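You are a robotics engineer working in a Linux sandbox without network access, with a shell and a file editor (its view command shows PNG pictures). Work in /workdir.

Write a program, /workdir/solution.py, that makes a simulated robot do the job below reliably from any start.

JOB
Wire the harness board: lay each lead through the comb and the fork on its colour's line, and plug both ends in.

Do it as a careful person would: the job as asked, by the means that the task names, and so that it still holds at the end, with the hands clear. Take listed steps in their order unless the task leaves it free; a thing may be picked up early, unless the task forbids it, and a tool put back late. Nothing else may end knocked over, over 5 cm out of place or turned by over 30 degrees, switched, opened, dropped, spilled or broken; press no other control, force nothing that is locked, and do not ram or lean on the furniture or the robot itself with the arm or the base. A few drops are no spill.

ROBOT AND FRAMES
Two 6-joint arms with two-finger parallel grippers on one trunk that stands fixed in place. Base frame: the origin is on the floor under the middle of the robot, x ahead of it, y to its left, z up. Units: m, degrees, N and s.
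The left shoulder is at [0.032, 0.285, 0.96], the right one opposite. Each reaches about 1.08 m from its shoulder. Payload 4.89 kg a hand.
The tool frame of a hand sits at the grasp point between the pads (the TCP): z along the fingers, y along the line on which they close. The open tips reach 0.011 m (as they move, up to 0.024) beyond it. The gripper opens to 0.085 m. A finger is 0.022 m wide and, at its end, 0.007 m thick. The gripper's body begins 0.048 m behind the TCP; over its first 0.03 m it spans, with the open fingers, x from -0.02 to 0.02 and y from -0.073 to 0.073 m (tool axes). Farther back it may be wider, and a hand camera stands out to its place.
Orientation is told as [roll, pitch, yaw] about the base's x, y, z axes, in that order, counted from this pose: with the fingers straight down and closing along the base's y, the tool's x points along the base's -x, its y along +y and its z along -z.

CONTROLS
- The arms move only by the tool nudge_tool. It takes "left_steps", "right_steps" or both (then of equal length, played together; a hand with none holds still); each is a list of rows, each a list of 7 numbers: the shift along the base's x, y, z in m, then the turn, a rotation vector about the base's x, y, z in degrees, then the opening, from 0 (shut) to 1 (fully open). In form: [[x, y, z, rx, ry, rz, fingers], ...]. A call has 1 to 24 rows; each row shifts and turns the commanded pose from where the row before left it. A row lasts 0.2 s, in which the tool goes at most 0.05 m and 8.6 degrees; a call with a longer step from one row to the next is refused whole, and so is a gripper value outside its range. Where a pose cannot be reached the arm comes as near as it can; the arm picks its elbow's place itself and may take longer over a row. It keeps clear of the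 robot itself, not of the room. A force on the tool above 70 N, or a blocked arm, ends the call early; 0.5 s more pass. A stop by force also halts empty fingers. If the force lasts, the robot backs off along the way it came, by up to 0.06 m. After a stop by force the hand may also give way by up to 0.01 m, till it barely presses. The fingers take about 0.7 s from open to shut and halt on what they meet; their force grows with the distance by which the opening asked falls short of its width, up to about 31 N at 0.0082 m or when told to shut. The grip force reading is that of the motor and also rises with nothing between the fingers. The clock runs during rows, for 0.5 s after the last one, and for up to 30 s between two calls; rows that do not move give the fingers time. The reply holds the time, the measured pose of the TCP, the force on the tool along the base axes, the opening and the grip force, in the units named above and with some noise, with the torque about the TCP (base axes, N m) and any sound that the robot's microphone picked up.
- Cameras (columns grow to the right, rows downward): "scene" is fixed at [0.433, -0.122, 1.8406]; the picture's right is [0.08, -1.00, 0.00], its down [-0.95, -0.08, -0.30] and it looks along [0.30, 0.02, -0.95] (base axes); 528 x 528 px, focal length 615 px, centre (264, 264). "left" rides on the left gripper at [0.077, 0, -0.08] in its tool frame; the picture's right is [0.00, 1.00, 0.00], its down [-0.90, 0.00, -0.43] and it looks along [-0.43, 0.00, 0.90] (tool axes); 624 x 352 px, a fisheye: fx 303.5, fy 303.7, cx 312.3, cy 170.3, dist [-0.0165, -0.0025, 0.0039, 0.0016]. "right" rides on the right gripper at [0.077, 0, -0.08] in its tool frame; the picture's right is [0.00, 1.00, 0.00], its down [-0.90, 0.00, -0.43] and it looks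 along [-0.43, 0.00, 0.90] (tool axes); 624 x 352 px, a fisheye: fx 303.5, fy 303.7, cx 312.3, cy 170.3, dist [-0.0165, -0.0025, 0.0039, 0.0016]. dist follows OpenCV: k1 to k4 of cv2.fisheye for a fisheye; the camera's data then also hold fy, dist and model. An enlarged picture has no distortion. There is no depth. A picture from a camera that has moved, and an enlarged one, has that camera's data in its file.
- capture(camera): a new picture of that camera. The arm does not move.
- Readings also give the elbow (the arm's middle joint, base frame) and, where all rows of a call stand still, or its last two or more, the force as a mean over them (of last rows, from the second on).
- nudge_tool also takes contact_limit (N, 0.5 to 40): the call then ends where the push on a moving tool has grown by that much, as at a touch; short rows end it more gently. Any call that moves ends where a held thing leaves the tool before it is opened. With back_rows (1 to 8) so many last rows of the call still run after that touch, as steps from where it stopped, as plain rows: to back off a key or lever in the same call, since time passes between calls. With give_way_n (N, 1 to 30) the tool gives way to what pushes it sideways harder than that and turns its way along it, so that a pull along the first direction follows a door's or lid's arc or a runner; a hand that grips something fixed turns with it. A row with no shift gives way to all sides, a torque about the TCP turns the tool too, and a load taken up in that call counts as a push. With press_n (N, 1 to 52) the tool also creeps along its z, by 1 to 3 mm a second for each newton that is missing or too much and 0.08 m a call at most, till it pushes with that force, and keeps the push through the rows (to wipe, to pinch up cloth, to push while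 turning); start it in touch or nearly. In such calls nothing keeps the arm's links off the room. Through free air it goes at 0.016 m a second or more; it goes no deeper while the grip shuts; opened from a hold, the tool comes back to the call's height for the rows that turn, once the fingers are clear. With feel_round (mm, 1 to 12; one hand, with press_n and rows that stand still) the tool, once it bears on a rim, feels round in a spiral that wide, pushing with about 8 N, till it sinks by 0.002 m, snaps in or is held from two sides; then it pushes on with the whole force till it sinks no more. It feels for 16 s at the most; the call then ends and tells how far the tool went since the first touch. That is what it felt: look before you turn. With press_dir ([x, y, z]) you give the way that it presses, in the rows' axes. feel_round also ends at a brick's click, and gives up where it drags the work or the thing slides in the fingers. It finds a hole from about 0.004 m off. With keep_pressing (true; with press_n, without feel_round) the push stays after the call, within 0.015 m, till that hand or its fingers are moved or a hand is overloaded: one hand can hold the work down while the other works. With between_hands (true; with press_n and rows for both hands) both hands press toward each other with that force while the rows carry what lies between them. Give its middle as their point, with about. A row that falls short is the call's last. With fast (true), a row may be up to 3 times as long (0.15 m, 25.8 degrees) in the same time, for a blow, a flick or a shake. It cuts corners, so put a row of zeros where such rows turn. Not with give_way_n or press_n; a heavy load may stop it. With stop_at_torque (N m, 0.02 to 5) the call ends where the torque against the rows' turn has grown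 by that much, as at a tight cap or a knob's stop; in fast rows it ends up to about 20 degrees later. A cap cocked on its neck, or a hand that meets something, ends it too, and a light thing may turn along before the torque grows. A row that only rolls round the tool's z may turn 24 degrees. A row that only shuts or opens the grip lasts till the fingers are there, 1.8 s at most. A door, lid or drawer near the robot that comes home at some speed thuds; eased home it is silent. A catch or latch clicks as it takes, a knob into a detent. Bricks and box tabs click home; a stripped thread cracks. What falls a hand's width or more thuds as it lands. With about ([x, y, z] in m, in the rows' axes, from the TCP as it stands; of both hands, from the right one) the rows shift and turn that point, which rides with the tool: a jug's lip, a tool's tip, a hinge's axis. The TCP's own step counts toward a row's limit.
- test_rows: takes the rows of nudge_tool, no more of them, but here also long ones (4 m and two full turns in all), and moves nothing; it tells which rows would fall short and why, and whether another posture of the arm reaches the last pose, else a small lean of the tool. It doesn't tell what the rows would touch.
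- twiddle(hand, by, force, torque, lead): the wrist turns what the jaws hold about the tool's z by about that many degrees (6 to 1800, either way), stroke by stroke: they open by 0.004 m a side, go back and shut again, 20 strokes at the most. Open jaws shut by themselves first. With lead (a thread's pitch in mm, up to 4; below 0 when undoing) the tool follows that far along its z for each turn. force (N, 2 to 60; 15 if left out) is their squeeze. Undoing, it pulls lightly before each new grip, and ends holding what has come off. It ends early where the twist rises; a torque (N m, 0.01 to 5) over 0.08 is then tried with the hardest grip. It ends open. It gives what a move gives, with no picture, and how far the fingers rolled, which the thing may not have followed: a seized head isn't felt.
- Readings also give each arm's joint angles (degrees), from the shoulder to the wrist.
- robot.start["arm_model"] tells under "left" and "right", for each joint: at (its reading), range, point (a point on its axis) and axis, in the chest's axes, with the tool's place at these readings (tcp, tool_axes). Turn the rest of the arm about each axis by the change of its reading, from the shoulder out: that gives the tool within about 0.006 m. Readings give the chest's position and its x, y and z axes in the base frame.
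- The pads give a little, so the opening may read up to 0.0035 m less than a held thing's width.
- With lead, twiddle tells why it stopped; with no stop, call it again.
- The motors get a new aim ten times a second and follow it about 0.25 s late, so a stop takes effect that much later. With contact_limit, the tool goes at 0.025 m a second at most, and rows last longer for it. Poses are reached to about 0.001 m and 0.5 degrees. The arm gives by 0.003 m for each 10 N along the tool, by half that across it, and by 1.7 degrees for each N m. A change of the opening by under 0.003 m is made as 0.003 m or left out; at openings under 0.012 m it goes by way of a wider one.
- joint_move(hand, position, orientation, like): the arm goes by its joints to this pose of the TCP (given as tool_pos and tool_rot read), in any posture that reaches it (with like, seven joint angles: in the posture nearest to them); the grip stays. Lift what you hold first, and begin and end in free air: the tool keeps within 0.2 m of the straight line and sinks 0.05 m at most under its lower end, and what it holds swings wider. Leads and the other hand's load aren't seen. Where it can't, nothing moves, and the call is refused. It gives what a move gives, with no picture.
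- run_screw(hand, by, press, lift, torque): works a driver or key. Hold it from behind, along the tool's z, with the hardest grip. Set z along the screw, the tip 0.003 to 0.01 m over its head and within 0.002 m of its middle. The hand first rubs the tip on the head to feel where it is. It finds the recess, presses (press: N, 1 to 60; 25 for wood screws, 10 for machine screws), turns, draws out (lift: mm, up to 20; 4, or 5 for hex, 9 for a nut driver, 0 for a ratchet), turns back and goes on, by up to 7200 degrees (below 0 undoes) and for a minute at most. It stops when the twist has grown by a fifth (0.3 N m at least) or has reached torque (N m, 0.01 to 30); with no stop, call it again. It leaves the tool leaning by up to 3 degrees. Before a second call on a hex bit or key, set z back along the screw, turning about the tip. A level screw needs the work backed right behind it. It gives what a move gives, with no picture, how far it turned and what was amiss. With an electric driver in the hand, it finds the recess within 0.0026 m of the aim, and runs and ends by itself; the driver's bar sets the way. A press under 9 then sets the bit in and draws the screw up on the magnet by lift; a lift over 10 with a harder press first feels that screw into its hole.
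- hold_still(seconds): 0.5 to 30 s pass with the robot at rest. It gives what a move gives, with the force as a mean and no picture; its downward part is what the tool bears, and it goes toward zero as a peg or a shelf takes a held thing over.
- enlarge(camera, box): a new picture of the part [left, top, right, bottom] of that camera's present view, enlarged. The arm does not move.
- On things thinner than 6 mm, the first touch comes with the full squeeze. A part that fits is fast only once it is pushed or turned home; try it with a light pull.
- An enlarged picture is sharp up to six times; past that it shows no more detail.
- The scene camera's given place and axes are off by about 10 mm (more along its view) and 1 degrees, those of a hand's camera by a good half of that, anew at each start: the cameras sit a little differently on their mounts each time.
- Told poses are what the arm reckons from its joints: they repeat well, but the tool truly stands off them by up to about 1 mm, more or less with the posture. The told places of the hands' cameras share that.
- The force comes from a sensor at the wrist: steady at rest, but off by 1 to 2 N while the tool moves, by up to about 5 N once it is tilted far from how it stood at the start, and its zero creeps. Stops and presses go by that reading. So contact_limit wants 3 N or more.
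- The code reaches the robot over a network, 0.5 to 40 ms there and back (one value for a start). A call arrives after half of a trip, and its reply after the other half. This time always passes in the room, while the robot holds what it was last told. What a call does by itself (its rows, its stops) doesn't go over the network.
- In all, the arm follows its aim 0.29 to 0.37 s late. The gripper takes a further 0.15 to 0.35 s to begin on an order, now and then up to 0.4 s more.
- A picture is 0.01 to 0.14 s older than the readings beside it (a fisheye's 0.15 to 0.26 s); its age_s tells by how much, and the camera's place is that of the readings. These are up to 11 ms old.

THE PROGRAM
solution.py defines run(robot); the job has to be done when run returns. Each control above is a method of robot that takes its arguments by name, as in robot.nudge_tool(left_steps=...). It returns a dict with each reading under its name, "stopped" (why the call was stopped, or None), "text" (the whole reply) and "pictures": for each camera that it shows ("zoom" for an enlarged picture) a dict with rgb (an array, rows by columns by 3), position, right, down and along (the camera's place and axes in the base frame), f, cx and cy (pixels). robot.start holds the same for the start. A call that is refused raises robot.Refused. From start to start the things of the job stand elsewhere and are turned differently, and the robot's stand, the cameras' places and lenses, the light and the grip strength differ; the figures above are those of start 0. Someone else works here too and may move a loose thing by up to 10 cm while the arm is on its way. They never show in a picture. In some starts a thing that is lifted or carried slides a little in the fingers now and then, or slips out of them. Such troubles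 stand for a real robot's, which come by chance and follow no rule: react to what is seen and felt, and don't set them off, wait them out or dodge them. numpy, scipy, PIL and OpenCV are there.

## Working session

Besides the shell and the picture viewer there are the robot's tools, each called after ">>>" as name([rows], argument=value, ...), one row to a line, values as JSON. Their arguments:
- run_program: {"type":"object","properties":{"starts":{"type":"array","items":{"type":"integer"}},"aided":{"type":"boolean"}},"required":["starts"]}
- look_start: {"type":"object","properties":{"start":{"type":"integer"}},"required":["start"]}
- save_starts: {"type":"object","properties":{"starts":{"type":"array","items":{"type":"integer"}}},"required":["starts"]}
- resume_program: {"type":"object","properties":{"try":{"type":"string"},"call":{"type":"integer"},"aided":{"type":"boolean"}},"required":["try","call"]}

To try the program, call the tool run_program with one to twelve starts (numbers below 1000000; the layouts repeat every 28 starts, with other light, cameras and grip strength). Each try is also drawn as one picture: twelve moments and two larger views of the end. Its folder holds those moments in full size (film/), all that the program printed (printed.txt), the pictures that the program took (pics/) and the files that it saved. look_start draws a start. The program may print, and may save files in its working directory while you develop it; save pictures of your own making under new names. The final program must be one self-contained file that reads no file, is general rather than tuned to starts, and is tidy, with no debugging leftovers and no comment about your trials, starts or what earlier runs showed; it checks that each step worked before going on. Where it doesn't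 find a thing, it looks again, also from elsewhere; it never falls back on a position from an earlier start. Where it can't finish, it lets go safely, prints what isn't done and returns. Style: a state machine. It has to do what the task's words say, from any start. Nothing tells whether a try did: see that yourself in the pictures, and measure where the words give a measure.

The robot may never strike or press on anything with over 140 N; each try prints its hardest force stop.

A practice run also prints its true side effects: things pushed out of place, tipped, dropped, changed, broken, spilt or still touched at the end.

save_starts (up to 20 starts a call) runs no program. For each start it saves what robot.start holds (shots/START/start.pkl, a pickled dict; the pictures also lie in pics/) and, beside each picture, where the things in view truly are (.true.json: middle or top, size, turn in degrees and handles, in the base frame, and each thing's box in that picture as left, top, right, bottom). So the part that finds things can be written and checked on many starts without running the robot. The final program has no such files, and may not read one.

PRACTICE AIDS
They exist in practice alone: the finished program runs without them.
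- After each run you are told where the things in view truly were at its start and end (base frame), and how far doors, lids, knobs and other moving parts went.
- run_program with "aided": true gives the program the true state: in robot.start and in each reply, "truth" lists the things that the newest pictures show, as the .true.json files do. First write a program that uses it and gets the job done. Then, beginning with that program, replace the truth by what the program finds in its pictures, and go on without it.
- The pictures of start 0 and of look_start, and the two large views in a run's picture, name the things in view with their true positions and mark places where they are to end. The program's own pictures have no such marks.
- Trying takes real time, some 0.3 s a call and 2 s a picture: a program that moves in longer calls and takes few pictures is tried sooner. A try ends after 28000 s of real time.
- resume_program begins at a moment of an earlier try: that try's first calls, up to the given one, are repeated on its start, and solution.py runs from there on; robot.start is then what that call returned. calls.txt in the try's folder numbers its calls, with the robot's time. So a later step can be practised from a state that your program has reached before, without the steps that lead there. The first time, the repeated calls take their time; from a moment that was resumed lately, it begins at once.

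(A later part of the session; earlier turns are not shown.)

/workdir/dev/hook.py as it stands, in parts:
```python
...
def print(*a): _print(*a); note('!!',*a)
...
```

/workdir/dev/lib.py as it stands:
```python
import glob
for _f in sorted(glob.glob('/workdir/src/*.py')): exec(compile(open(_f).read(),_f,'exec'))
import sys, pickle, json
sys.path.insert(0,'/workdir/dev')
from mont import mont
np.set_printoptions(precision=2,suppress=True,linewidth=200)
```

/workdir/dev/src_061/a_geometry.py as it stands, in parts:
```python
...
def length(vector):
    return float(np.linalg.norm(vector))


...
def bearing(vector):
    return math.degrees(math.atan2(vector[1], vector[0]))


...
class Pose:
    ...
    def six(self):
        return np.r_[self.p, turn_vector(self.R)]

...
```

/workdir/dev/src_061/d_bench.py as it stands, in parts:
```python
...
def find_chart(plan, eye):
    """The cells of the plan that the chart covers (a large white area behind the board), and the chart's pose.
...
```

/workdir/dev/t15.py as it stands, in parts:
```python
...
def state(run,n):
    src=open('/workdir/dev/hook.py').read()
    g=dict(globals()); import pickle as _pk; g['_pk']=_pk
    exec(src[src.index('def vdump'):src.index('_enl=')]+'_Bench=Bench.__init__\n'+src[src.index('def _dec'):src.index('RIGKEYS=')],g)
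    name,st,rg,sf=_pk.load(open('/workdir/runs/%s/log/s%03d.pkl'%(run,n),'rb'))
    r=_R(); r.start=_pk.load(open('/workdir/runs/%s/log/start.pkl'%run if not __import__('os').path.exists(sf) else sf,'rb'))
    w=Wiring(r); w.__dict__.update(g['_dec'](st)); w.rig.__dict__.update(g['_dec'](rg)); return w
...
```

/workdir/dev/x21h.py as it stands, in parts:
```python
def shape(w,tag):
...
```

>>> run_program(starts=[31,227,367,395,341,369,314,315,316,317,318,319])

```text
start 31: the program ran to its end; ended at 795 s after 485 calls; force stops 0; side effects: none; picture: runs/061_start31/film.png
truly, at the start (base frame, m): sensor lead middle [1.022, 0.003, 0.745]; lead plug middle [1.082, 0.236, 0.747], turned -10.0 degrees; lead plug middle [0.979, -0.231, 0.747], turned -176.0 degrees; sensor lead middle [1.013, -0.065, 0.743]; lead plug middle [1.008, 0.214, 0.747], turned -7.0 degrees; lead plug middle [1.016, -0.342, 0.747], turned 162.0 degrees; sensor lead middle [0.963, -0.082, 0.743]; lead plug middle [0.953, 0.2, 0.747], turned 2.0 degrees; lead plug middle [0.973, -0.364, 0.747], turned -178.0 degrees; sensor lead middle [0.719, -0.122, 0.743]; lead plug middle [0.724, 0.123, 0.747], turned -1.0 degrees; lead plug middle [0.713, -0.366, 0.747], turned 179.0 degrees
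truly, at the end (base frame, m): sensor lead middle [0.892, -0.035, 0.762]; lead plug middle [0.888, 0.191, 0.771], turned -1.0 degrees; lead plug middle [0.896, -0.227, 0.771], turned 179.0 degrees; sensor lead middle [0.842, -0.077, 0.758]; lead plug middle [0.851, -0.302, 0.771], turned -180.0 degrees; lead plug middle [0.848, 0.192, 0.771], turned 0.0 degrees; sensor lead middle [0.818, -0.075, 0.758]; lead plug middle [0.808, 0.192, 0.771], turned 0.0 degrees; lead plug middle [0.805, -0.302, 0.771], turned 179.0 degrees; sensor lead middle [0.767, -0.033, 0.758]; lead plug middle [0.768, 0.192, 0.771], turned 1.0 degrees; lead plug middle [0.76, -0.227, 0.771], turned -180.0 degrees
red: the cord has not come out of the chart's foot
All four leads are wired.

start 227: the program ran to its end; ended at 680 s after 529 calls; force stops 0; side effects: none; picture: runs/061_start227/film.png
truly, at the start (base frame, m): sensor lead middle [1.022, 0.003, 0.745]; lead plug middle [1.082, 0.236, 0.747], turned -10.0 degrees; lead plug middle [0.979, -0.231, 0.747], turned -176.0 degrees; sensor lead middle [1.013, -0.065, 0.743]; lead plug middle [1.008, 0.214, 0.747], turned -7.0 degrees; lead plug middle [1.016, -0.342, 0.747], turned 162.0 degrees; sensor lead middle [0.963, -0.082, 0.743]; lead plug middle [0.953, 0.2, 0.747], turned 2.0 degrees; lead plug middle [0.973, -0.364, 0.747], turned -178.0 degrees; sensor lead middle [0.719, -0.122, 0.743]; lead plug middle [0.724, 0.123, 0.747], turned -1.0 degrees; lead plug middle [0.713, -0.366, 0.747], turned 179.0 degrees
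truly, at the end (base frame, m): sensor lead middle [0.953, -0.187, 0.747]; lead plug middle [0.937, 0.049, 0.747], turned 5.0 degrees; lead plug middle [0.955, -0.426, 0.747], turned -178.0 degrees; sensor lead middle [0.842, -0.077, 0.759]; lead plug middle [0.851, -0.302, 0.772], turned -180.0 degrees; lead plug middle [0.848, 0.192, 0.772], turned 0.0 degrees; sensor lead middle [0.818, -0.075, 0.758]; lead plug middle [0.808, 0.192, 0.772], turned 0.0 degrees; lead plug middle [0.805, -0.302, 0.772], turned 180.0 degrees; sensor lead middle [0.765, -0.034, 0.758]; lead plug middle [0.768, 0.192, 0.772], turned 0.0 degrees; lead plug middle [0.76, -0.227, 0.772], turned -180.0 degrees; wiring chart middle [1.123, -0.163, 0.873], turned -55.0 degrees; parts bin middle [1.2, -0.62, 0.79], turned -88.0 degrees; harness clip middle [1.201, -0.648, 0.752], turned 10.0 degrees
red: the chart does not come within reach
red: the chart does not come within reach
red: the chart does not come within reach
red: the chart does not come within reach
red: the chart does not come within reach
red: the chart does not come within reach
red: the chart does not come within reach
red: the chart does not come within reach
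red: the chart does not come within reach
red: the chart does not come within reach
red: the chart does not come within reach
red: the chart does not come within reach
red: the chart does not come within reach
red: the chart does not come within reach

start 367: the program ran to its end; ended at 786 s after 492 calls; force stops 0; side effects: none; picture: runs/061_start367/film.png
truly, at the start (base frame, m): sensor lead middle [1.022, 0.003, 0.745]; lead plug middle [1.082, 0.236, 0.747], turned -10.0 degrees; lead plug middle [0.979, -0.231, 0.747], turned -176.0 degrees; sensor lead middle [1.013, -0.065, 0.743]; lead plug middle [1.008, 0.214, 0.747], turned -7.0 degrees; lead plug middle [1.016, -0.342, 0.747], turned 162.0 degrees; sensor lead middle [0.963, -0.082, 0.743]; lead plug middle [0.953, 0.2, 0.747], turned 2.0 degrees; lead plug middle [0.973, -0.364, 0.747], turned -178.0 degrees; sensor lead middle [0.719, -0.122, 0.743]; lead plug middle [0.724, 0.123, 0.747], turned -1.0 degrees; lead plug middle [0.713, -0.366, 0.747], turned 179.0 degrees
truly, at the end (base frame, m): sensor lead middle [0.891, -0.035, 0.763]; lead plug middle [0.888, 0.192, 0.772], turned -1.0 degrees; lead plug middle [0.896, -0.227, 0.772], turned 179.0 degrees; sensor lead middle [0.84, -0.077, 0.759]; lead plug middle [0.851, -0.302, 0.772], turned -179.0 degrees; lead plug middle [0.848, 0.192, 0.772], turned 0.0 degrees; sensor lead middle [0.818, -0.075, 0.758]; lead plug middle [0.808, 0.192, 0.772], turned 0.0 degrees; lead plug middle [0.805, -0.302, 0.772], turned 179.0 degrees; sensor lead middle [0.765, -0.034, 0.758]; lead plug middle [0.768, 0.192, 0.772], turned 1.0 degrees; lead plug middle [0.76, -0.227, 0.772], turned -180.0 degrees
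red: the cord has not come out of the chart's foot
All four leads are wired.

start 395: the program ran to its end; ended at 782 s after 488 calls; force stops 0; side effects: none; picture: runs/061_start395/film.png
truly, at the start (base frame, m): sensor lead middle [1.022, 0.003, 0.745]; lead plug middle [1.082, 0.236, 0.747], turned -10.0 degrees; lead plug middle [0.979, -0.231, 0.747], turned -176.0 degrees; sensor lead middle [1.013, -0.065, 0.743]; lead plug middle [1.008, 0.214, 0.747], turned -7.0 degrees; lead plug middle [1.016, -0.342, 0.747], turned 162.0 degrees; sensor lead middle [0.963, -0.082, 0.743]; lead plug middle [0.953, 0.2, 0.747], turned 2.0 degrees; lead plug middle [0.973, -0.364, 0.747], turned -178.0 degrees; sensor lead middle [0.719, -0.122, 0.743]; lead plug middle [0.724, 0.123, 0.747], turned -1.0 degrees; lead plug middle [0.713, -0.366, 0.747], turned 179.0 degrees
truly, at the end (base frame, m): sensor lead middle [0.891, -0.034, 0.762]; lead plug middle [0.888, 0.192, 0.772], turned -1.0 degrees; lead plug middle [0.896, -0.227, 0.772], turned 179.0 degrees; sensor lead middle [0.842, -0.077, 0.759]; lead plug middle [0.851, -0.302, 0.772], turned -180.0 degrees; lead plug middle [0.848, 0.192, 0.772], turned 0.0 degrees; sensor lead middle [0.818, -0.075, 0.758]; lead plug middle [0.808, 0.192, 0.772], turned 0.0 degrees; lead plug middle [0.805, -0.302, 0.772], turned 179.0 degrees; sensor lead middle [0.766, -0.033, 0.758]; lead plug middle [0.768, 0.192, 0.772], turned 1.0 degrees; lead plug middle [0.76, -0.227, 0.771], turned -180.0 degrees
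red: the cord has not come out of the chart's foot
All four leads are wired.

start 341: the program ran to its end; ended at 528 s after 352 calls; force stops 0; side effects: none; picture: runs/061_start341/film.png
truly, at the start (base frame, m): sensor lead middle [0.943, -0.073, 0.743]; lead plug middle [0.942, 0.171, 0.747], turned 0.0 degrees; lead plug middle [0.944, -0.318, 0.747], turned -180.0 degrees; sensor lead middle [1.002, -0.056, 0.745]; lead plug middle [0.98, 0.225, 0.747], turned 5.0 degrees; lead plug middle [1.028, -0.335, 0.748], turned 178.0 degrees; sensor lead middle [0.898, 0.051, 0.743]; lead plug middle [0.878, 0.333, 0.747], turned 4.0 degrees; lead plug middle [0.918, -0.23, 0.747], turned -176.0 degrees; sensor lead middle [0.652, 0.053, 0.743]; lead plug middle [0.653, 0.298, 0.747], turned 0.0 degrees; lead plug middle [0.651, -0.191, 0.747], turned 180.0 degrees
truly, at the end (base frame, m): sensor lead middle [0.834, -0.031, 0.759]; lead plug middle [0.838, 0.192, 0.772], turned 0.0 degrees; lead plug middle [0.846, -0.227, 0.772], turned 179.0 degrees; sensor lead middle [0.802, -0.073, 0.76]; lead plug middle [0.798, 0.192, 0.772], turned 0.0 degrees; lead plug middle [0.801, -0.302, 0.772], turned -180.0 degrees; sensor lead middle [0.768, -0.075, 0.758]; lead plug middle [0.758, 0.192, 0.772], turned 0.0 degrees; lead plug middle [0.755, -0.302, 0.772], turned 180.0 degrees; sensor lead middle [0.716, -0.033, 0.758]; lead plug middle [0.718, 0.192, 0.772], turned 0.0 degrees; lead plug middle [0.71, -0.227, 0.772], turned 180.0 degrees
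All four leads are wired.

start 369: the program ran to its end; ended at 521 s after 353 calls; force stops 0; side effects: none; picture: runs/061_start369/film.png
truly, at the start (base frame, m): sensor lead middle [0.943, -0.073, 0.743]; lead plug middle [0.942, 0.171, 0.747], turned 0.0 degrees; lead plug middle [0.944, -0.318, 0.747], turned -180.0 degrees; sensor lead middle [1.002, -0.056, 0.745]; lead plug middle [0.98, 0.225, 0.747], turned 5.0 degrees; lead plug middle [1.028, -0.335, 0.748], turned 178.0 degrees; sensor lead middle [0.898, 0.051, 0.743]; lead plug middle [0.878, 0.333, 0.747], turned 4.0 degrees; lead plug middle [0.918, -0.23, 0.747], turned -176.0 degrees; sensor lead middle [0.652, 0.053, 0.743]; lead plug middle [0.653, 0.298, 0.747], turned 0.0 degrees; lead plug middle [0.651, -0.191, 0.747], turned 180.0 degrees
truly, at the end (base frame, m): sensor lead middle [0.829, -0.029, 0.759]; lead plug middle [0.838, 0.192, 0.772], turned 0.0 degrees; lead plug middle [0.846, -0.227, 0.772], turned 179.0 degrees; sensor lead middle [0.788, -0.076, 0.759]; lead plug middle [0.798, 0.192, 0.772], turned 0.0 degrees; lead plug middle [0.801, -0.302, 0.772], turned -180.0 degrees; sensor lead middle [0.768, -0.075, 0.758]; lead plug middle [0.758, 0.192, 0.772], turned 0.0 degrees; lead plug middle [0.755, -0.302, 0.772], turned 179.0 degrees; sensor lead middle [0.716, -0.033, 0.758]; lead plug middle [0.718, 0.192, 0.772], turned 1.0 degrees; lead plug middle [0.71, -0.227, 0.772], turned 180.0 degrees
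All four leads are wired.

start 314: the program ran to its end; ended at 654 s after 485 calls; force stops 0; side effects: none; picture: runs/061_start314/film.png
truly, at the start (base frame, m): sensor lead middle [0.993, 0.0, 0.743]; lead plug middle [0.993, 0.244, 0.747], turned 0.0 degrees; lead plug middle [0.993, -0.245, 0.747], turned 180.0 degrees; sensor lead middle [1.023, -0.051, 0.743]; lead plug middle [1.047, 0.229, 0.747], turned -6.0 degrees; lead plug middle [0.994, -0.331, 0.747], turned 167.0 degrees; sensor lead middle [0.948, -0.022, 0.743]; lead plug middle [0.941, 0.26, 0.747], turned 1.0 degrees; lead plug middle [0.954, -0.304, 0.747], turned -179.0 degrees; sensor lead middle [0.712, -0.021, 0.743]; lead plug middle [0.717, 0.224, 0.747], turned -1.0 degrees; lead plug middle [0.707, -0.265, 0.747], turned 179.0 degrees
truly, at the end (base frame, m): sensor lead middle [0.879, 0.021, 0.759]; lead plug middle [0.888, 0.242, 0.772], turned 0.0 degrees; lead plug middle [0.896, -0.177, 0.772], turned 179.0 degrees; sensor lead middle [0.844, -0.027, 0.758]; lead plug middle [0.848, 0.242, 0.772], turned 0.0 degrees; lead plug middle [0.85, -0.252, 0.772], turned -178.0 degrees; sensor lead middle [0.817, -0.024, 0.758]; lead plug middle [0.808, 0.242, 0.772], turned 0.0 degrees; lead plug middle [0.805, -0.252, 0.772], turned 179.0 degrees; sensor lead middle [0.765, 0.017, 0.759]; lead plug middle [0.768, 0.242, 0.772], turned 1.0 degrees; lead plug middle [0.76, -0.177, 0.772], turned 180.0 degrees
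green: the plug is not home in the junction
All four leads are wired.

start 315: the program ran to its end; ended at 564 s after 402 calls; force stops 0; side effects: none; picture: runs/061_start315/film.png
truly, at the start (base frame, m): sensor lead middle [0.992, -0.05, 0.743]; lead plug middle [0.993, 0.194, 0.747], turned 0.0 degrees; lead plug middle [0.98, -0.295, 0.747], turned 174.0 degrees; sensor lead middle [1.006, -0.166, 0.743]; lead plug middle [1.018, 0.116, 0.747], turned -3.0 degrees; lead plug middle [0.993, -0.448, 0.747], turned 177.0 degrees; sensor lead middle [0.957, -0.032, 0.743]; lead plug middle [0.955, 0.25, 0.747], turned 0.0 degrees; lead plug middle [0.958, -0.314, 0.747], turned -180.0 degrees; sensor lead middle [0.697, -0.069, 0.743]; lead plug middle [0.708, 0.176, 0.747], turned -3.0 degrees; lead plug middle [0.686, -0.313, 0.747], turned 177.0 degrees
truly, at the end (base frame, m): sensor lead middle [0.887, -0.034, 0.759]; lead plug middle [0.888, 0.192, 0.772], turned -1.0 degrees; lead plug middle [0.896, -0.227, 0.771], turned 180.0 degrees; sensor lead middle [0.854, -0.075, 0.759]; lead plug middle [0.848, 0.192, 0.772], turned 0.0 degrees; lead plug middle [0.851, -0.302, 0.771], turned -180.0 degrees; sensor lead middle [0.818, -0.075, 0.758]; lead plug middle [0.808, 0.192, 0.772], turned 0.0 degrees; lead plug middle [0.805, -0.302, 0.771], turned 179.0 degrees; sensor lead middle [0.765, -0.033, 0.758]; lead plug middle [0.768, 0.192, 0.772], turned 0.0 degrees; lead plug middle [0.76, -0.227, 0.771], turned -180.0 degrees
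red: the plug is not home in the holder
All four leads are wired.

start 316: the program ran to its end; ended at 710 s after 505 calls; force stops 0; side effects: none; picture: runs/061_start316/film.png
truly, at the start (base frame, m): sensor lead middle [0.943, -0.05, 0.743]; lead plug middle [0.943, 0.194, 0.747], turned 0.0 degrees; lead plug middle [0.943, -0.295, 0.747], turned 180.0 degrees; sensor lead middle [1.009, -0.017, 0.743]; lead plug middle [0.998, 0.264, 0.747], turned 2.0 degrees; lead plug middle [1.019, -0.299, 0.747], turned -178.0 degrees; sensor lead middle [0.887, -0.025, 0.743]; lead plug middle [0.886, 0.257, 0.747], turned 0.0 degrees; lead plug middle [0.887, -0.307, 0.747], turned -180.0 degrees; sensor lead middle [0.658, -0.067, 0.743]; lead plug middle [0.67, 0.177, 0.747], turned -3.0 degrees; lead plug middle [0.645, -0.311, 0.747], turned 177.0 degrees
truly, at the end (base frame, m): sensor lead middle [0.837, -0.033, 0.759]; lead plug middle [0.838, 0.192, 0.772], turned -1.0 degrees; lead plug middle [0.846, -0.227, 0.772], turned 180.0 degrees; sensor lead middle [0.794, -0.078, 0.759]; lead plug middle [0.798, 0.192, 0.772], turned 0.0 degrees; lead plug middle [0.801, -0.302, 0.772], turned -179.0 degrees; sensor lead middle [0.761, -0.077, 0.76]; lead plug middle [0.755, -0.302, 0.772], turned -179.0 degrees; lead plug middle [0.758, 0.192, 0.772], turned 1.0 degrees; sensor lead middle [0.717, -0.033, 0.758]; lead plug middle [0.718, 0.192, 0.772], turned 0.0 degrees; lead plug middle [0.71, -0.227, 0.772], turned -179.0 degrees
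yellow: the plug is not home in the junction
yellow: a plug does not stay where it is put
All four leads are wired.

start 317: the program ran to its end; ended at 461 s after 326 calls; force stops 0; side effects: none; picture: runs/061_start317/film.png
truly, at the start (base frame, m): sensor lead middle [0.993, -0.05, 0.743]; lead plug middle [0.993, 0.194, 0.747], turned 0.0 degrees; lead plug middle [0.993, -0.295, 0.747], turned 180.0 degrees; sensor lead middle [1.064, -0.123, 0.743]; lead plug middle [1.083, 0.158, 0.747], turned -4.0 degrees; lead plug middle [1.043, -0.405, 0.747], turned 176.0 degrees; sensor lead middle [0.957, -0.102, 0.743]; lead plug middle [0.939, 0.18, 0.747], turned 3.0 degrees; lead plug middle [0.974, -0.383, 0.747], turned -177.0 degrees; sensor lead middle [0.678, -0.066, 0.743]; lead plug middle [0.675, 0.179, 0.747], turned 0.0 degrees; lead plug middle [0.68, -0.31, 0.747], turned -180.0 degrees
truly, at the end (base frame, m): sensor lead middle [0.885, -0.032, 0.759]; lead plug middle [0.888, 0.192, 0.772], turned -1.0 degrees; lead plug middle [0.896, -0.227, 0.772], turned 179.0 degrees; sensor lead middle [0.847, -0.078, 0.759]; lead plug middle [0.848, 0.192, 0.772], turned 0.0 degrees; lead plug middle [0.85, -0.302, 0.772], turned -178.0 degrees; sensor lead middle [0.817, -0.074, 0.758]; lead plug middle [0.808, 0.192, 0.772], turned 0.0 degrees; lead plug middle [0.805, -0.302, 0.772], turned 180.0 degrees; sensor lead middle [0.766, -0.033, 0.758]; lead plug middle [0.768, 0.192, 0.772], turned 0.0 degrees; lead plug middle [0.76, -0.227, 0.772], turned -180.0 degrees
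All four leads are wired.

start 318: the program ran to its end; ended at 455 s after 324 calls; force stops 0; side effects: none; picture: runs/061_start318/film.png
truly, at the start (base frame, m): sensor lead middle [1.033, -0.034, 0.744]; lead plug middle [0.983, 0.204, 0.747], turned 1.0 degrees; lead plug middle [1.079, -0.272, 0.747], turned 179.0 degrees; sensor lead middle [1.037, -0.085, 0.743]; lead plug middle [1.023, 0.196, 0.747], turned 4.0 degrees; lead plug middle [1.047, -0.366, 0.747], turned -178.0 degrees; sensor lead middle [0.953, 0.113, 0.743]; lead plug middle [0.938, 0.394, 0.747], turned 3.0 degrees; lead plug middle [0.967, -0.169, 0.747], turned -177.0 degrees; sensor lead middle [0.701, -0.049, 0.743]; lead plug middle [0.705, 0.196, 0.747], turned -1.0 degrees; lead plug middle [0.696, -0.293, 0.747], turned 179.0 degrees
truly, at the end (base frame, m): sensor lead middle [0.879, 0.021, 0.759]; lead plug middle [0.888, 0.242, 0.772], turned 0.0 degrees; lead plug middle [0.896, -0.177, 0.772], turned 180.0 degrees; sensor lead middle [0.848, -0.029, 0.759]; lead plug middle [0.848, 0.242, 0.772], turned 0.0 degrees; lead plug middle [0.851, -0.252, 0.772], turned -178.0 degrees; sensor lead middle [0.817, -0.025, 0.758]; lead plug middle [0.808, 0.242, 0.772], turned 0.0 degrees; lead plug middle [0.805, -0.252, 0.772], turned 180.0 degrees; sensor lead middle [0.766, 0.017, 0.758]; lead plug middle [0.768, 0.242, 0.772], turned 0.0 degrees; lead plug middle [0.76, -0.177, 0.772], turned -180.0 degrees
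All four leads are wired.

start 319: the program ran to its end; ended at 404 s after 293 calls; force stops 0; side effects: none; picture: runs/061_start319/film.png
truly, at the start (base frame, m): sensor lead middle [0.944, 0.037, 0.743]; lead plug middle [0.941, 0.281, 0.747], turned 1.0 degrees; lead plug middle [0.948, -0.208, 0.747], turned -179.0 degrees; sensor lead middle [0.986, 0.079, 0.743]; lead plug middle [0.972, 0.36, 0.747], turned 3.0 degrees; lead plug middle [0.999, -0.203, 0.747], turned -177.0 degrees; sensor lead middle [0.886, -0.003, 0.743]; lead plug middle [0.884, 0.279, 0.747], turned 0.0 degrees; lead plug middle [0.888, -0.285, 0.747], turned -180.0 degrees; sensor lead middle [0.648, 0.021, 0.743]; lead plug middle [0.647, 0.265, 0.747], turned 0.0 degrees; lead plug middle [0.647, -0.224, 0.747], turned 180.0 degrees
truly, at the end (base frame, m): sensor lead middle [0.829, 0.021, 0.759]; lead plug middle [0.838, 0.242, 0.772], turned -1.0 degrees; lead plug middle [0.846, -0.177, 0.771], turned 179.0 degrees; sensor lead middle [0.803, -0.026, 0.759]; lead plug middle [0.798, 0.242, 0.771], turned 0.0 degrees; lead plug middle [0.801, -0.252, 0.771], turned 180.0 degrees; sensor lead middle [0.767, -0.025, 0.758]; lead plug middle [0.758, 0.241, 0.771], turned 1.0 degrees; lead plug middle [0.755, -0.252, 0.771], turned 179.0 degrees; sensor lead middle [0.715, 0.016, 0.758]; lead plug middle [0.718, 0.242, 0.771], turned 0.0 degrees; lead plug middle [0.71, -0.177, 0.771], turned -180.0 degrees
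All four leads are wired.
```

```bash
cd /workdir; for s in 31 227 367 395 341 369; do echo "== $s"; grep -E "bench|slide_chart|draw_out" runs/061_start$s/out.txt | sed -E 's/.*chart (\[[^]]*\]).*/\1/; s/== n([0-9]+) t[0-9]+ /n\1 /' | uniq | tr '\n' ' '; echo; done; grep -n -A60 "unsnag" runs/061_start227/out.txt | cut -c1-210 | head -110
```

```text
== 31
[228.   10.    1.1] [185.5  17.5  15.7] n269 slide_chart red [ 216.  -121.5   29.3] n287 draw_out red [ 198.  -126.5   22. ] n339 draw_out red [ 198.  -126.5   22. ] n367 slide_chart  [248.  -62.5   6.9] n383 slide_chart  [242.    1.    1.9] [241.5   1.    1.8] 
== 227
[228.   11.    0.5] [228.   10.5   0.5] [184.5  16.   15.8] n270 slide_chart red [191.5 105.5 -58.6] n288 draw_out red [114.    9.  -30.5] n316 slide_chart  [114.    9.  -30.5] 
== 367
[228.   10.    1.1] [188.5  15.   16. ] n271 slide_chart red [ 215.  -114.5   29.6] n289 draw_out red [ 197.5 -119.5   21.8] n341 draw_out red [ 199.  -119.    21.4] n369 slide_chart  [248.5 -52.5   6.8] n385 slide_chart  [242.5  -8.5   3.2] 
== 395
[228.5   9.5   1.2] [228.    9.    1.1] [189.   15.5  16.7] n267 slide_chart red [ 219.  -123.    30.4] n285 draw_out red [ 191.5 -112.    26.1] n332 draw_out red [ 183.5 -113.    20.9] n368 slide_chart  [240.  -43.    5.2] n384 slide_chart  [235.    7.    1.1] 
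== 341
[264.   13.  -12.6] [225.   -2.5 -20.2] n211 slide_chart blue [226.   95.5 -33.5] n229 draw_out blue [228.   91.5 -32.5] n266 slide_chart  [269.  27. -12.] 
== 369
[265.   16.5 -13.3] [224.   -1.5 -20.8] n215 slide_chart blue [227.   95.  -33.2] n232 draw_out blue [228.   94.  -31.9] n267 slide_chart  [270.5  31.  -12.6] [270.   31.  -12.8] 
261:== n251 t384 unsnag red
262-       mv n252 l [232.8 289.8  35.3] err [ 0.   0.3 -0.3] F [-1.1  0.9 -0.9] gap 32.0
263-       mv n253 l [241.2 288.2  20. ] err [0.1 0.3 0.3] F [-0.6  1.3  1.1] gap 32.0
264-       mv n254 l [241.2 288.6  20.6] err [0.  0.4 0.6] F [-0.8  2.1  2.8] gap 26.1
265-       mv n255 l [106.  285.3  33.8] err [ 0.3  0.  -1.1] F [0.7 0.9 0. ] gap 26.1
266-       mv n256 l [112.4 285.3  20.5] err [-0.9 -0.   1.3] F [-0.6  2.3  2.1] gap 26.1
267-       mv n257 l [112.7 284.9  19.6] err [ 0.3 -0.4 -0.9] F [-0.2  1.5 -0.3] gap 49.9
268-       mv n258 l [101.  284.5  84.7] err [ 0.  -0.2 -0.3] F [-0.3  0.9 -0.5] gap 49.9
269-== n258 t398 survey red
270-       mv n259 l [-447.4  549.2  297.3] err [-0.5 -0.4 -0.5] F [-0.3  1.   0.9] gap 40.2 r [-448.  -449.8  299.1] err [0.9 0.6 1.3] F [ 0.1  0.2 -0.3] gap 40.2
271-   bench {'red': ([[129, 289, 93], [135, -183, -78]], 0.0)} chart [184.5  16.   15.8] ['red']
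272-== n268 t401 look red
273-       mv n269 l [126.9 290.4  80.2] err [0.9 0.9 0.2] F [-0.3  1.4  0.4] gap 25.0
274-     best_plug_fit n270 [129.3 287.4  -4.2  -2.5  -2.2   3.7] share 0.91
275:== n270 t407 unsnag red
276-== n270 t407 slide_chart red
277-       mv n271 l [ 89.8 224.3 180. ] err [-0.4  0.5  0.4] F [-0.3  1.7  0. ] gap 84.6
278-       mv n272 l [116.1 212.3  98. ] err [-0.1  0.3 -0.6] F [-1.   1.2 -0.4] gap 84.6
279-       mv n273 l [151.8 194.8  40.6] err [-1.1 -0.7 -0.7] F [-0.2  1.2 -0.3] gap 84.6
280-       mv n275 l [135.6  40.8  41.5] err [ 0.7 -0.3  0.2] F [-0.7  2.1  0.1] gap 85.0
281-       mv n276 l [101.5  67.8 140.2] err [-0.3  0.7 -0.4] F [-0.9  0.7 -0.5] gap 85.0
282-== n276 t435 survey red
283-       mv n277 l [-446.6  549.5  298.1] err [ 0.3 -0.1  0.3] F [-0.2  0.6  0.6] gap 40.2 r [-448.  -449.8  296.7] err [ 0.9  0.6 -1.1] F [-0.7 -0.2 -0.5] gap 40.2
284-   bench {'red': ([[122, 144, 96], [135, -323, -72]], 0.0)} chart [191.5 105.5 -58.6] ['red']
285-== n286 t439 look red
286-       mv n287 r [ 134.5 -322.    80. ] err [-0.3  0.5 -0. ] F [-0.1 -0.4 -0.7] gap 25.0
287-     best_plug_fit n288 [ 133.6 -320.1   -4.6   -0.2    1.3 -164. ] share 0.90
288:== n288 t444 unsnag red
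289-== n288 t444 draw_out red
290-       mv n289 r [ 126.4 -295.5   29. ] err [-0.  -0.4 -0. ] F [-0.  -0.2 -0.5] gap 14.8
291-       mv n290 r [ 126.5 -295.    11.7] err [0.1 0.1 0.7] F [-0.6  0.3  0.6] gap 14.8
292-       mv n291 r [ 126.7 -295.    11.6] err [ 0.2 -0.  -0.1] F [ 0.4 -0.6  1.9] gap 8.2
293-       mv n292 r [ 126.2 -295.    21. ] err [-0.2  0.1 -1. ] F [ 0.1 -0.5 -1. ] gap 8.2
294-       mv n293 l [-18.8  17.6 179.7] err [0.1 0.2 0.1] F [-0.7  1.2 -0.1] gap 85.0
295-       mv n294 l [ 8.1  8.7 98.9] err [-0.1  0.6  0.3] F [-0.8  1.  -0.3] gap 85.0
296-       mv n295 l [46.6 -6.4 41.8] err [ 0.4 -1.7  0.5] F [-0.4  1.1  0. ] gap 85.0
297-       mv n296 r [ 125.8 -304.9   21.7] err [-0.6  0.2 -0.3] F [-0.   0.  -1.1] gap 8.2
298-       mv n297 r [ 123.9 -315.    23.1] err [-0.7  0.1  0. ] F [ 0.2  0.6 -0.4] gap 8.2
299-       mv n298 r [ 120.8 -324.3   24.4] err [-0.8  0.8 -0.4] F [-0.1  0.4 -0.7] gap 8.2
300-       mv n299 r [ 117.8 -334.8   26.9] err [-0.7  0.3  0.4] F [ 0.   0.6 -1. ] gap 8.2
301-       mv n300 r [ 114.2 -344.5   28.1] err [-1.3  0.6 -0.1] F [-0.4  1.  -1. ] gap 8.2
302-       mv n301 r [ 111.3 -354.6   29.3] err [-1.   0.5 -0.6] F [ 0.   0.6 -0.7] gap 8.2
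303-       mv n302 r [ 111.4 -354.5   29.4] err [-0.9  0.6 -0.5] F [ 0.1  0.5 -0.6] gap 8.2
304-       mv n303 l [  3.9  -4.4 140.8] err [ 0.2 -0.1 -0.2] F [-0.9  1.1 -0.9] gap 85.0
305-       mv n304 r [ 127.  -355.6   16.2] err [ 0.  -0.5  0.2] F [ 0.2 -0.6 -0.5] gap 8.2
306-       mv n305 r [ 127.  -355.6   16.2] err [0. 0. 0.] F [ 0.1 -0.5 -0.3] gap 17.5
307-       mv n306 r [ 126.9 -355.4   85.7] err [-0.1  0.2  0.7] F [-0.4 -0.1 -0.2] gap 17.5
308-== n306 t486 survey red
309-       mv n307 l [-446.4  550.   297.4] err [ 0.5  0.4 -0.4] F [0.1 1.  0.5] gap 40.2 r [-449.8 -450.   297.1] err [-0.9  0.4 -0.7] F [ 0.6 -0.6 -0.8] gap 39.8
310-   bench {'red': ([[109, 98, 96], [127, -377, -87]], 0.0)} chart [114.    9.  -30.5] ['red']
311-== n316 t490 slide_chart 
312-       mv n317 r [ -10.9 -142.9  202.8] err [ 0.9 -1.   0.6] F [-0.3  0.4 -0.6] gap 85.0
313-       mv n318 r [  15.3 -151.3  121.1] err [-0.1 -0.2 -0.2] F [-0.3  0.5 -0.6] gap 85.0
314-       mv n319 r [  54.1 -162.9   64.5] err [0.6 0.9 0.6] F [-0.2  0.6 -0.9] gap 85.0
315-       mv n321 r [ 210.9 -160.1   63.4] err [-0.3  0.1 -0.5] F [-1.4  0.5 -1. ] gap 85.0
316-       mv n322 r [ 171.  -175.7  162.2] err [ 0.1 -0.1 -0.2] F [-0.7  1.1 -0.9] gap 85.0
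317-== n322 t519 survey 
318-       mv n323 l [-446.1  550.5  297.3] err [ 0.8  0.9 -0.5] F [0.  0.6 0.1] gap 40.2 r [-448.9 -449.   298.3] err [0.  1.4 0.5] F [-0.  -0.4 -0.4] gap 40.2
319-   bench {'red': ([[109, 98, 96], [127, -377, -87]], 0.0)} chart [114.    9.  -30.5] ['red']
320-== n332 t523 look red
321-       mv n333 r [ 126.9 -377.7   79.7] err [-0.5 -0.3 -0.3] F [-0.5  0.3 -0.6] gap 25.0
322-     best_plug_fit n334 [ 126.8 -375.9   -4.8   -0.4    1.4 -178.3] share 0.90
323:== n334 t528 unsnag red
324-!! red: the chart does not come within reach
325-== n334 t528 recover red
326-       mv n335 r [ 126.9 -377.8   92.2] err [-0.1 -0.1  0.5] F [-0.3 -0.3 -0.8] gap 25.0
327-       mv n336 r [ 127.  -377.8   92.2] err [ 0.1 -0.  -0. ] F [-0.4 -0.2 -1. ] gap 25.0
328-       mv n337 r [ 127.3 -377.9  116.9] err [ 0.1 -0.2 -0.3] F [-0.2  0.  -0.5] gap 25.0
329-== n337 t531 survey red
330-       mv n338 l [-446.4  549.1  297.3] err [ 0.5 -0.5 -0.5] F [-0.1  1.5  0.6] gap 40.2 r [-448.5 -450.5  297.5] err [ 0.4 -0.1 -0.3] F [-0.7 -0.9 -0.4] gap 40.2
331-   bench {'red': ([[109, 98, 96], [127, -377, -87]], 0.0)} chart [114.    9.  -30.5] ['red']
332-== n347 t535 look red
333-       mv n348 r [ 127.3 -377.5   80.6] err [-0.1 -0.1  0.6] F [-0.2 -0.7 -0.4] gap 25.0
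334-     best_plug_fit n349 [ 126.9 -376.1   -4.8   -0.3    1.4 -178.2] share 0.91
335:== n349 t540 unsnag red
336-!! red: the chart does not come within reach
337-== n349 t540 recover red
338-       mv n350 r [ 126.9 -377.7   92.1] err [-0.4 -0.2 -0.5] F [-0.4 -0.9 -0.8] gap 25.0
339-       mv n351 r [ 126.9 -377.7   92.2] err [ 0.  -0.   0.1] F [-0.7 -0.8 -0.9] gap 25.0
340-       mv n352 r [ 126.7 -377.6  117.9] err [-0.2  0.2  0.7] F [-0.  -0.5 -0.9] gap 25.0
341-== n352 t543 survey red
342-       mv n353 l [-446.3  549.   297.3] err [ 0.6 -0.6 -0.5] F [-0.7  1.3  0.2] gap 40.2 r [-449.1 -450.7  297.4] err [-0.2 -0.3 -0.4] F [-0.4 -0.7 -0.8] gap 40.2
343-   bench {'red': ([[109, 98, 96], [127, -377, -87]], 0.0)} chart [114.    9.  -30.5] ['red']
344-== n362 t547 look red
345-       mv n363 r [ 128.7 -378.2   80.7] err [ 1.4 -1.   0.7] F [-0.4  0.1 -0.3] gap 25.0
346-     best_plug_fit n364 [ 127.1 -376.1   -4.2   -0.5    1.3 -178.3] share 0.90
347:== n364 t552 unsnag red
348-!! red: the chart does not come within reach
349-== n364 t552 recover red
350-       mv n365 r [ 128.4 -378.1   92.5] err [-0.3  0.1 -0.2] F [-0.3 -0.7 -0.6] gap 25.0
351-       mv n366 r [ 128.4 -378.1   92.5] err [0. 0. 0.] F [-0.4 -0.9 -0.4] gap 25.0
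352-       mv n367 r [ 128.2 -378.1  117.8] err [-0.2  0.   0.3] F [-0.1 -0.5 -1.2] gap 25.0
353-== n367 t555 survey red
354-       mv n368 l [-446.4  549.2  297.4] err [ 0.5 -0.4 -0.4] F [ 0.3  0.9 -0.2] gap 40.2 r [-448.8 -449.1  297.9] err [0.1 1.3 0.1] F [-0.3 -0.5 -1. ] gap 40.2
355-   bench {'red': ([[109, 98, 96], [127, -377, -87]], 0.0)} chart [114.    9.  -30.5] ['red']
356-== n377 t559 look red
357-       mv n378 r [ 126.7 -378.1   79.5] err [-0.6 -0.9 -0.5] F [-0.5  0.  -1. ] gap 25.0
358-     best_plug_fit n379 [ 127.  -375.9   -4.2   -0.2    1.3 -178.2] share 0.90
359:== n379 t564 unsnag red
360-!! red: the chart does not come within reach
361-== n379 t564 recover red
362-       mv n380 r [ 126.8 -377.9   92.3] err [0.1 0.2 0.8] F [-0.3 -1.  -0.4] gap 25.0
363-       mv n381 r [ 126.8 -377.9   92.5] err [ 0.  -0.   0.2] F [-0.2 -0.5 -0.2] gap 25.0
364-       mv n382 r [ 126.8 -378.1  117. ] err [ 0.1 -0.1 -0.5] F [-0.4 -0.1 -0.1] gap 25.0
365-== n382 t567 survey red
366-       mv n383 l [-446.5  549.1  297.4] err [ 0.4 -0.5 -0.4] F [-0.9  0.7  0.6] gap 40.2 r [-448.8 -449.1  297.3] err [ 0.1  1.3 -0.5] F [-0.9  0.  -0.5] gap 40.2
367-   bench {'red': ([[109, 98, 96], [127, -377, -87]], 0.0)} chart [114.    9.  -30.5] ['red']
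368-== n392 t570 look red
369-       mv n393 r [ 127.  -378.1   80.7] err [-0.4 -0.7  0.7] F [-0.1 -0.3 -1.1] gap 25.0
370-     best_plug_fit n394 [ 127.  -375.7   -3.9   -0.3    1.3 -178.3] share 0.90
```

View /workdir/runs/061_start227/film.png

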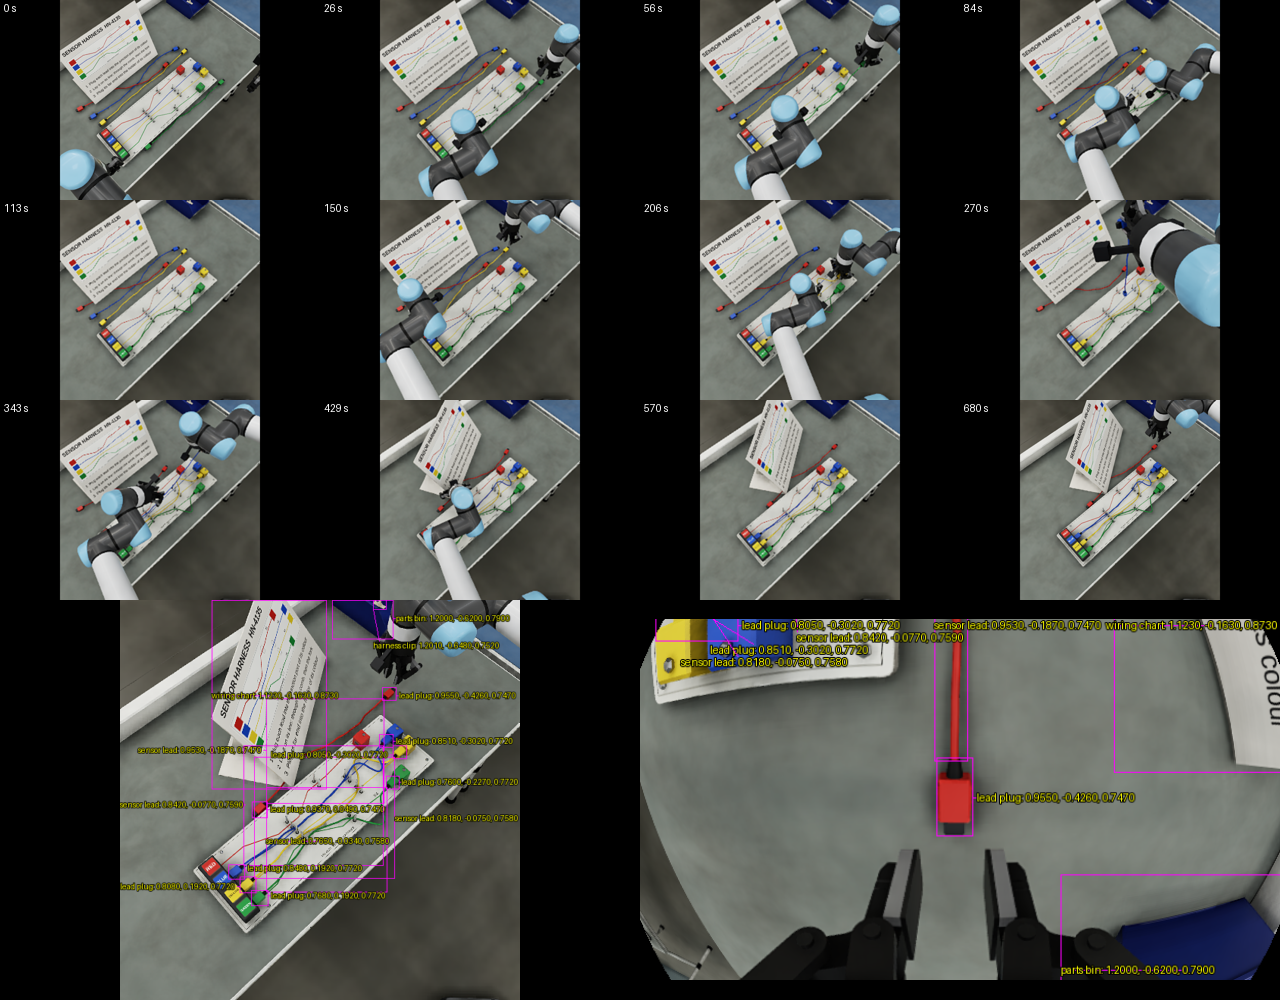

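```bash
cd /workdir; cat src/d_bench.py; grep -n "def find_chart" -A60 src/b_vision.py
```

```text
# --------------------------------------------------------------------------
# What lies on the bench, and where a hand has room
# --------------------------------------------------------------------------

PLUG_CORNERS = np.vstack([BODY_CORNERS, NOSE_CORNERS, BOOT_CORNERS])
PLUG_FOOTPRINT = np.array(list(itertools.product(mm(*range(-11, 12, 2)), mm(*range(-24, 25, 2)), [0.0])))
CORD_RUN = np.outer(mm(*range(-60, -24, 4)), EY)


def clears_board(points):
    return points[:, 2].min() > 0 and not any(np.all((points > low) & (points < high), axis=1).any() for low, high in BLOCKS)


def find_chart(plan, eye):
    """The cells of the plan that the chart covers (a large white area behind the board), and the chart's pose.

    Its foot is the near side of that area that runs across the line of sight from the eye.
    Chart frame: origin in the middle of its foot, x toward its back, z up.
    """
    beside = plan.seen & np.any(np.abs(plan.points[..., :2]) > BOARD_HALF + 8 * MM, axis=-1)
    grey = plan.rgb.min(axis=-1)
    on_board = plan.seen & (ground_z(plan.points) == 0)
    near = beside & np.all(np.abs(plan.points[..., :2]) < BOARD_HALF + 70 * MM, axis=-1)
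    white = beside & (plan.points[..., 0] > 0) & (grey > (np.median(grey[on_board]) + np.median(grey[near])) / 2)
    labels, _ = ndimage.label(morph(morph(white, cv2.MORPH_CLOSE, 4), cv2.MORPH_OPEN, 4))
    areas = np.bincount(labels.ravel(), minlength=2)[1:]
    covered = np.zeros(grey.shape, np.uint8)
    if areas.max() < 4000:
        return covered > 0, None
    hull = cv2.convexHull(np.argwhere(labels == areas.argmax() + 1)[:, ::-1].astype(np.int32))
    cv2.fillConvexPoly(covered, hull, 1)
    corners = [plan.points[row, column] for column, row in cv2.approxPolyDP(hull, 6, True)[:, 0]]
    middle = np.mean(corners, axis=0)
    sides = [sorted(side, key=lambda end: end[1]) for side in zip(corners, corners[1:] + corners[:1])]
    upright = turn(bearing(middle - eye) / 2 * EZ)
    right, left = max((side for side in sides if np.cross(side[1] - side[0], middle - side[0])[2] < 0),
                      key=lambda side: np.abs((side[1] - side[0]) @ upright) @ (EY - EX))
    return covered > 0, Pose(level(right + left) / 2 + TABLE_Z * EZ, turn((bearing(left - right) - 90) * EZ))


class Bench:
    """The loose plugs and cords, and the height of everything, from a set of views."""

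    def __init__(self, views, seated):
        self.plan = plan = Plan(views, *BENCH_AREA, BODY_HALF[2])
        self.covered, self.chart = find_chart(plan, views[-1].camera.p)
        plan.masks &= ~self.covered
        plan.seen &= ~self.covered
        self.begun = [line for line in LINES if seated[line]]
        self.seated = [line.seat(end) for line in LINES for end in seated[line]]
        self.cords = {}
        self.plugs = {line: self._loose_plugs(line, seated[line]) for line in LINES}

    def _loose_plugs(self, line, seated):
        """The plugs of this lead that are seen in no socket, from left to right."""
        found = [(score, plug) for score, plug in self.plan.plugs(line.channel)
                 if all(length(level(plug.p - seat.p)) > 15 * MM for seat in self.seated)][:4]
        found += [(math.inf, line.seat(end)) for end in seated]
        pairs = [(a, b) for a, b in itertools.combinations(found, 2)
                 if length(a[1](BOOT_END) - b[1](BOOT_END)) < line.cord_length + 25 * MM]
        if seated:
            pairs = [(a, b) for a, b in pairs if a[0] < math.inf == b[0]][:1] if len(seated) == 1 else []
        best, plugs = -math.inf, [] if seated else [plug for _, plug in found[:1]]
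        for (score_a, a), (score_b, b) in pairs[:3]:
            cord = self.plan.trace(line.channel, a(1.15 * BOOT_END), b(1.15 * BOOT_END))
            merit = score_a + score_b + 8 * self.plan.at(self.plan.masks[line.channel], cord[None]).mean()
            if merit > best:
                best, plugs, self.cords[line] = merit, [a] if seated else [a, b], cord
        return sorted(plugs, key=lambda plug: -plug.p[1])

    def burden(self, line, others=LINES):
        """How much of the other loose leads lies on this one's cord, or on the board where it is to go."""
        cord, burden = self.cords.get(line), 0.0
        for other, its_cord in self.cords.items():
            if other is line or other not in others or cord is None:
                continue
            burden += 0.6 * np.any(np.all(np.abs(its_cord[:, :2]) < BOARD_HALF - 6 * MM, axis=1))
            covered = self.plan.at(self.plan.masks[other.channel], cord[None])[0] > 0.5
            runs, count = ndimage.label(ndimage.binary_dilation(covered, iterations=5))
            for run in range(1, count + 1):
                middle = cord[runs == run].mean(axis=0)
                if min(length(level(plug.p - middle)) for plug in self.plugs[other]) < 28 * MM:
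                    burden += 0.3
                elif np.linalg.norm(level(its_cord - middle), axis=1).min() < 8 * MM:
                    burden += 1.0
        return burden

    def snag(self, line, known=False):
        """The side on which this lead comes out from behind the chart, if its cord is caught in the chart's foot.

        A cord that is known to have been caught counts as long as it touches the chart.
        """
        if self.chart is None or line not in self.cords:
            return None
        cord = self.cords[line]
        depth, place, _ = self.chart.inv()(cord).T
        unseen = self.plan.at(self.plan.masks[line.channel], cord[None])[0] < 0.5
        touching = (depth > -10 * MM) & (np.abs(place) < CHART_HALF + 10 * MM)
        hidden = unseen & (depth > -6 * MM) & (np.abs(place) < CHART_HALF)
        caught = place[touching if known else hidden]
        return None if len(caught) < (1 if known else 5) else "left" if caught.mean() > 0 else "right"

    def relief(self, line, others, with_chart=True):
        """The heights round a plug of this lead; others are that lead's further plugs."""
        plugs = [plug for other in LINES if other is not line for plug in self.plugs[other]]
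        return Relief(self, line, others + self.seated + plugs, self.covered & with_chart)


class Relief:
    """A height map of the bench, a little widened, for one plug to be handled in."""

    def __init__(self, bench, line, plugs, chart_cells):
        self.plan = plan = bench.plan
        self.ground = ground_z(plan.points).astype(np.float32)
        height = self.ground.copy()
        for other in LINES:
            if other is line:
                continue
            if other in bench.begun:
                cord, top = morph(plan.masks[other.channel], cv2.MORPH_DILATE, 3), PORT_Z + CORD_RADIUS
            else:
                printed = np.zeros(height.shape, np.uint8)
                cv2.polylines(printed, [np.round(plan.cells(other.printed)).astype(np.int32)], False, 1, 11)
                cord, top = plan.masks[other.channel] & (printed == 0), self.ground + 2 * CORD_RADIUS
            height = np.where(cord, np.maximum(height, top), height).astype(np.float32)
        solids = [box_corners(*block) for block in BLOCKS]
        solids += [pin + box_corners(mm(-2.5, -2.5, 0), (PIN_RADIUS, PIN_RADIUS, PIN_HEIGHT)) for pin in PINS]
        solids += [plug(part) for plug in plugs for part in (BODY_CORNERS * 1.15, NOSE_CORNERS, BOOT_CORNERS, CORD_STUB)]
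        for corners in sorted(solids, key=lambda corners: corners[:, 2].max()):
            cv2.fillConvexPoly(height, cv2.convexHull(np.round(plan.cells(corners)).astype(np.int32)),
                               float(corners[:, 2].max()))
        depth = cv2.distanceTransform(chart_cells.astype(np.uint8), cv2.DIST_L2, 3) * plan.cell
        self.height = cv2.dilate(np.maximum(height, TABLE_Z + 4 * depth), disc(1))

    def _under(self, image, points):
        column, row = np.round(self.plan.cells(points)).astype(int).T
        return image[np.clip(row, 0, image.shape[0] - 1), np.clip(column, 0, image.shape[1] - 1)]

    def clearance(self, points):
        """How far the lowest of these points is above what lies under it."""
        return float((points[:, 2] - self._under(self.height, points)).min())

    def bare(self, plug):
        """Whether the plug would rest on plain ground that has been seen, with no step up behind it for its cord."""
        points = plug(PLUG_FOOTPRINT)
        return bool(np.all(ground_z(plug(CORD_RUN)) <= ground_z(plug.p))
                    and np.all(self._under(self.height, points) < ground_z(plug.p) + 0.1 * MM)
                    and np.all(self._under(self.ground, points) > ground_z(plug.p) - 0.1 * MM)
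                    and np.all(self._under(self.plan.seen, points)))
```

```bash
cd /workdir; cat > dev/t83.py <<'EOF'
exec(open('/workdir/dev/t15.py').read())
import glob,pickle
def hullof(plan):
    covered,_=find_chart(plan,np.zeros(3))
    hull=cv2.convexHull(np.argwhere(covered)[:,::-1].astype(np.int32))
    return cv2.approxPolyDP(hull,6,True)[:,0]
imgs=[]
for run,n in (('061_start227',286),('061_start227',316),('060_start227',274),('061_start395',283),('061_start341',227),('061_start31',285)):
    n=min(int(f[-7:-4]) for f in glob.glob('/workdir/runs/%s/log/s[0-9]*.pkl'%run) if int(f[-7:-4])>=n)
    w=state(run,n); plan=w.bench.plan; poly=hullof(plan)
    eye=w.overview.camera.p
    img=np.ascontiguousarray(np.clip(plan.rgb[...,::-1]*(255 if plan.rgb.max()<=2 else 1),0,255).astype(np.uint8))
    cv2.polylines(img,[poly],True,(255,0,255),2)
    c=[plan.points[r,k] for k,r in poly]
    print(run,n,'eye',eye.round(2),'chart',w.bench.chart.six()[[0,1,5]].round(2),[(round(length(b-a)*1e3),round(bearing(b-a))) for a,b in zip(c,c[1:]+c[:1])])
    imgs.append(cv2.resize(img,None,fx=900/max(img.shape),fy=900/max(img.shape)))
print(imgs[0].shape)
if imgs[0].shape[0]>imgs[0].shape[1]: out=np.vstack([np.hstack(imgs[:3]),np.hstack(imgs[3:])])
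else: out=np.vstack([np.hstack(imgs[i:i+2]) for i in (0,2,4)])
cv2.imwrite('/workdir/view/a.png',out)
EOF
python3 dev/t83.py
```

```text
Traceback (most recent call last):
  File "/workdir/dev/t83.py", line 10, in <module>
    w=state(run,n); plan=w.bench.plan; poly=hullof(plan)
                                            ~~~~~~^^^^^^
  File "/workdir/dev/t83.py", line 6, in hullof
    return cv2.approxPolyDP(hull,6,True)[:,0]
           ~~~~~~~~~~~~~~~~^^^^^^^^^^^^^
cv2.error: OpenCV(4.12.0) /io/opencv/modules/imgproc/src/approx.cpp:690: error: (-215:Assertion failed) npoints >= 0 && (depth == CV_32S || depth == CV_32F) in function 'approxPolyDP'
```

View /workdir/view/a.png

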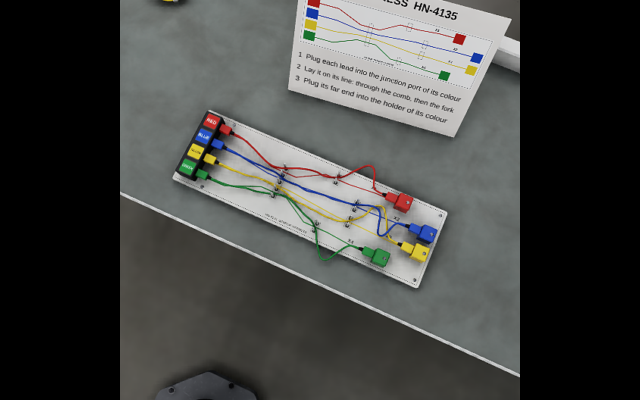

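```bash
cd /workdir; sed -i 's/def hullof(plan):/def hullof(covered):/; /covered,_=find_chart/d; s/hullof(plan)/hullof(w.bench.covered)/' dev/t83.py; python3 dev/t83.py
```

```text
061_start227 286 eye [-0.29  0.28  0.99] chart [  0.19   0.11 -58.61] [(147, -29), (409, -90), (92, 164), (408, 119), (39, 42), (148, 29)]
061_start227 316 eye [-0.29  0.28  0.99] chart [  0.11   0.01 -30.47] [(178, -31), (376, -90), (69, 164), (398, 125), (12, 90), (33, 49), (147, 35)]
060_start227 274 eye [-0.29  0.28  0.99] chart [ 0.21 -0.12 29.28] [(145, -29), (409, -90), (88, 164), (413, 119), (187, 31)]
061_start395 283 eye [-0.31 -0.02  1.05] chart [ 0.22 -0.12 30.35] [(479, -90), (75, -178), (420, 120), (183, 30), (130, 11)]
061_start341 227 eye [-0.2  -0.05  1.08] chart [  0.23   0.1  -33.53] [(424, -90), (40, -127), (109, 178), (179, 145), (14, 107), (400, 56), (63, 4)]
061_start31 285 eye [-0.2  -0.11  1.03] chart [ 0.22 -0.12 29.34] [(10, -45), (507, -90), (82, -174), (417, 119), (320, 30)]
(450, 900, 3)
```

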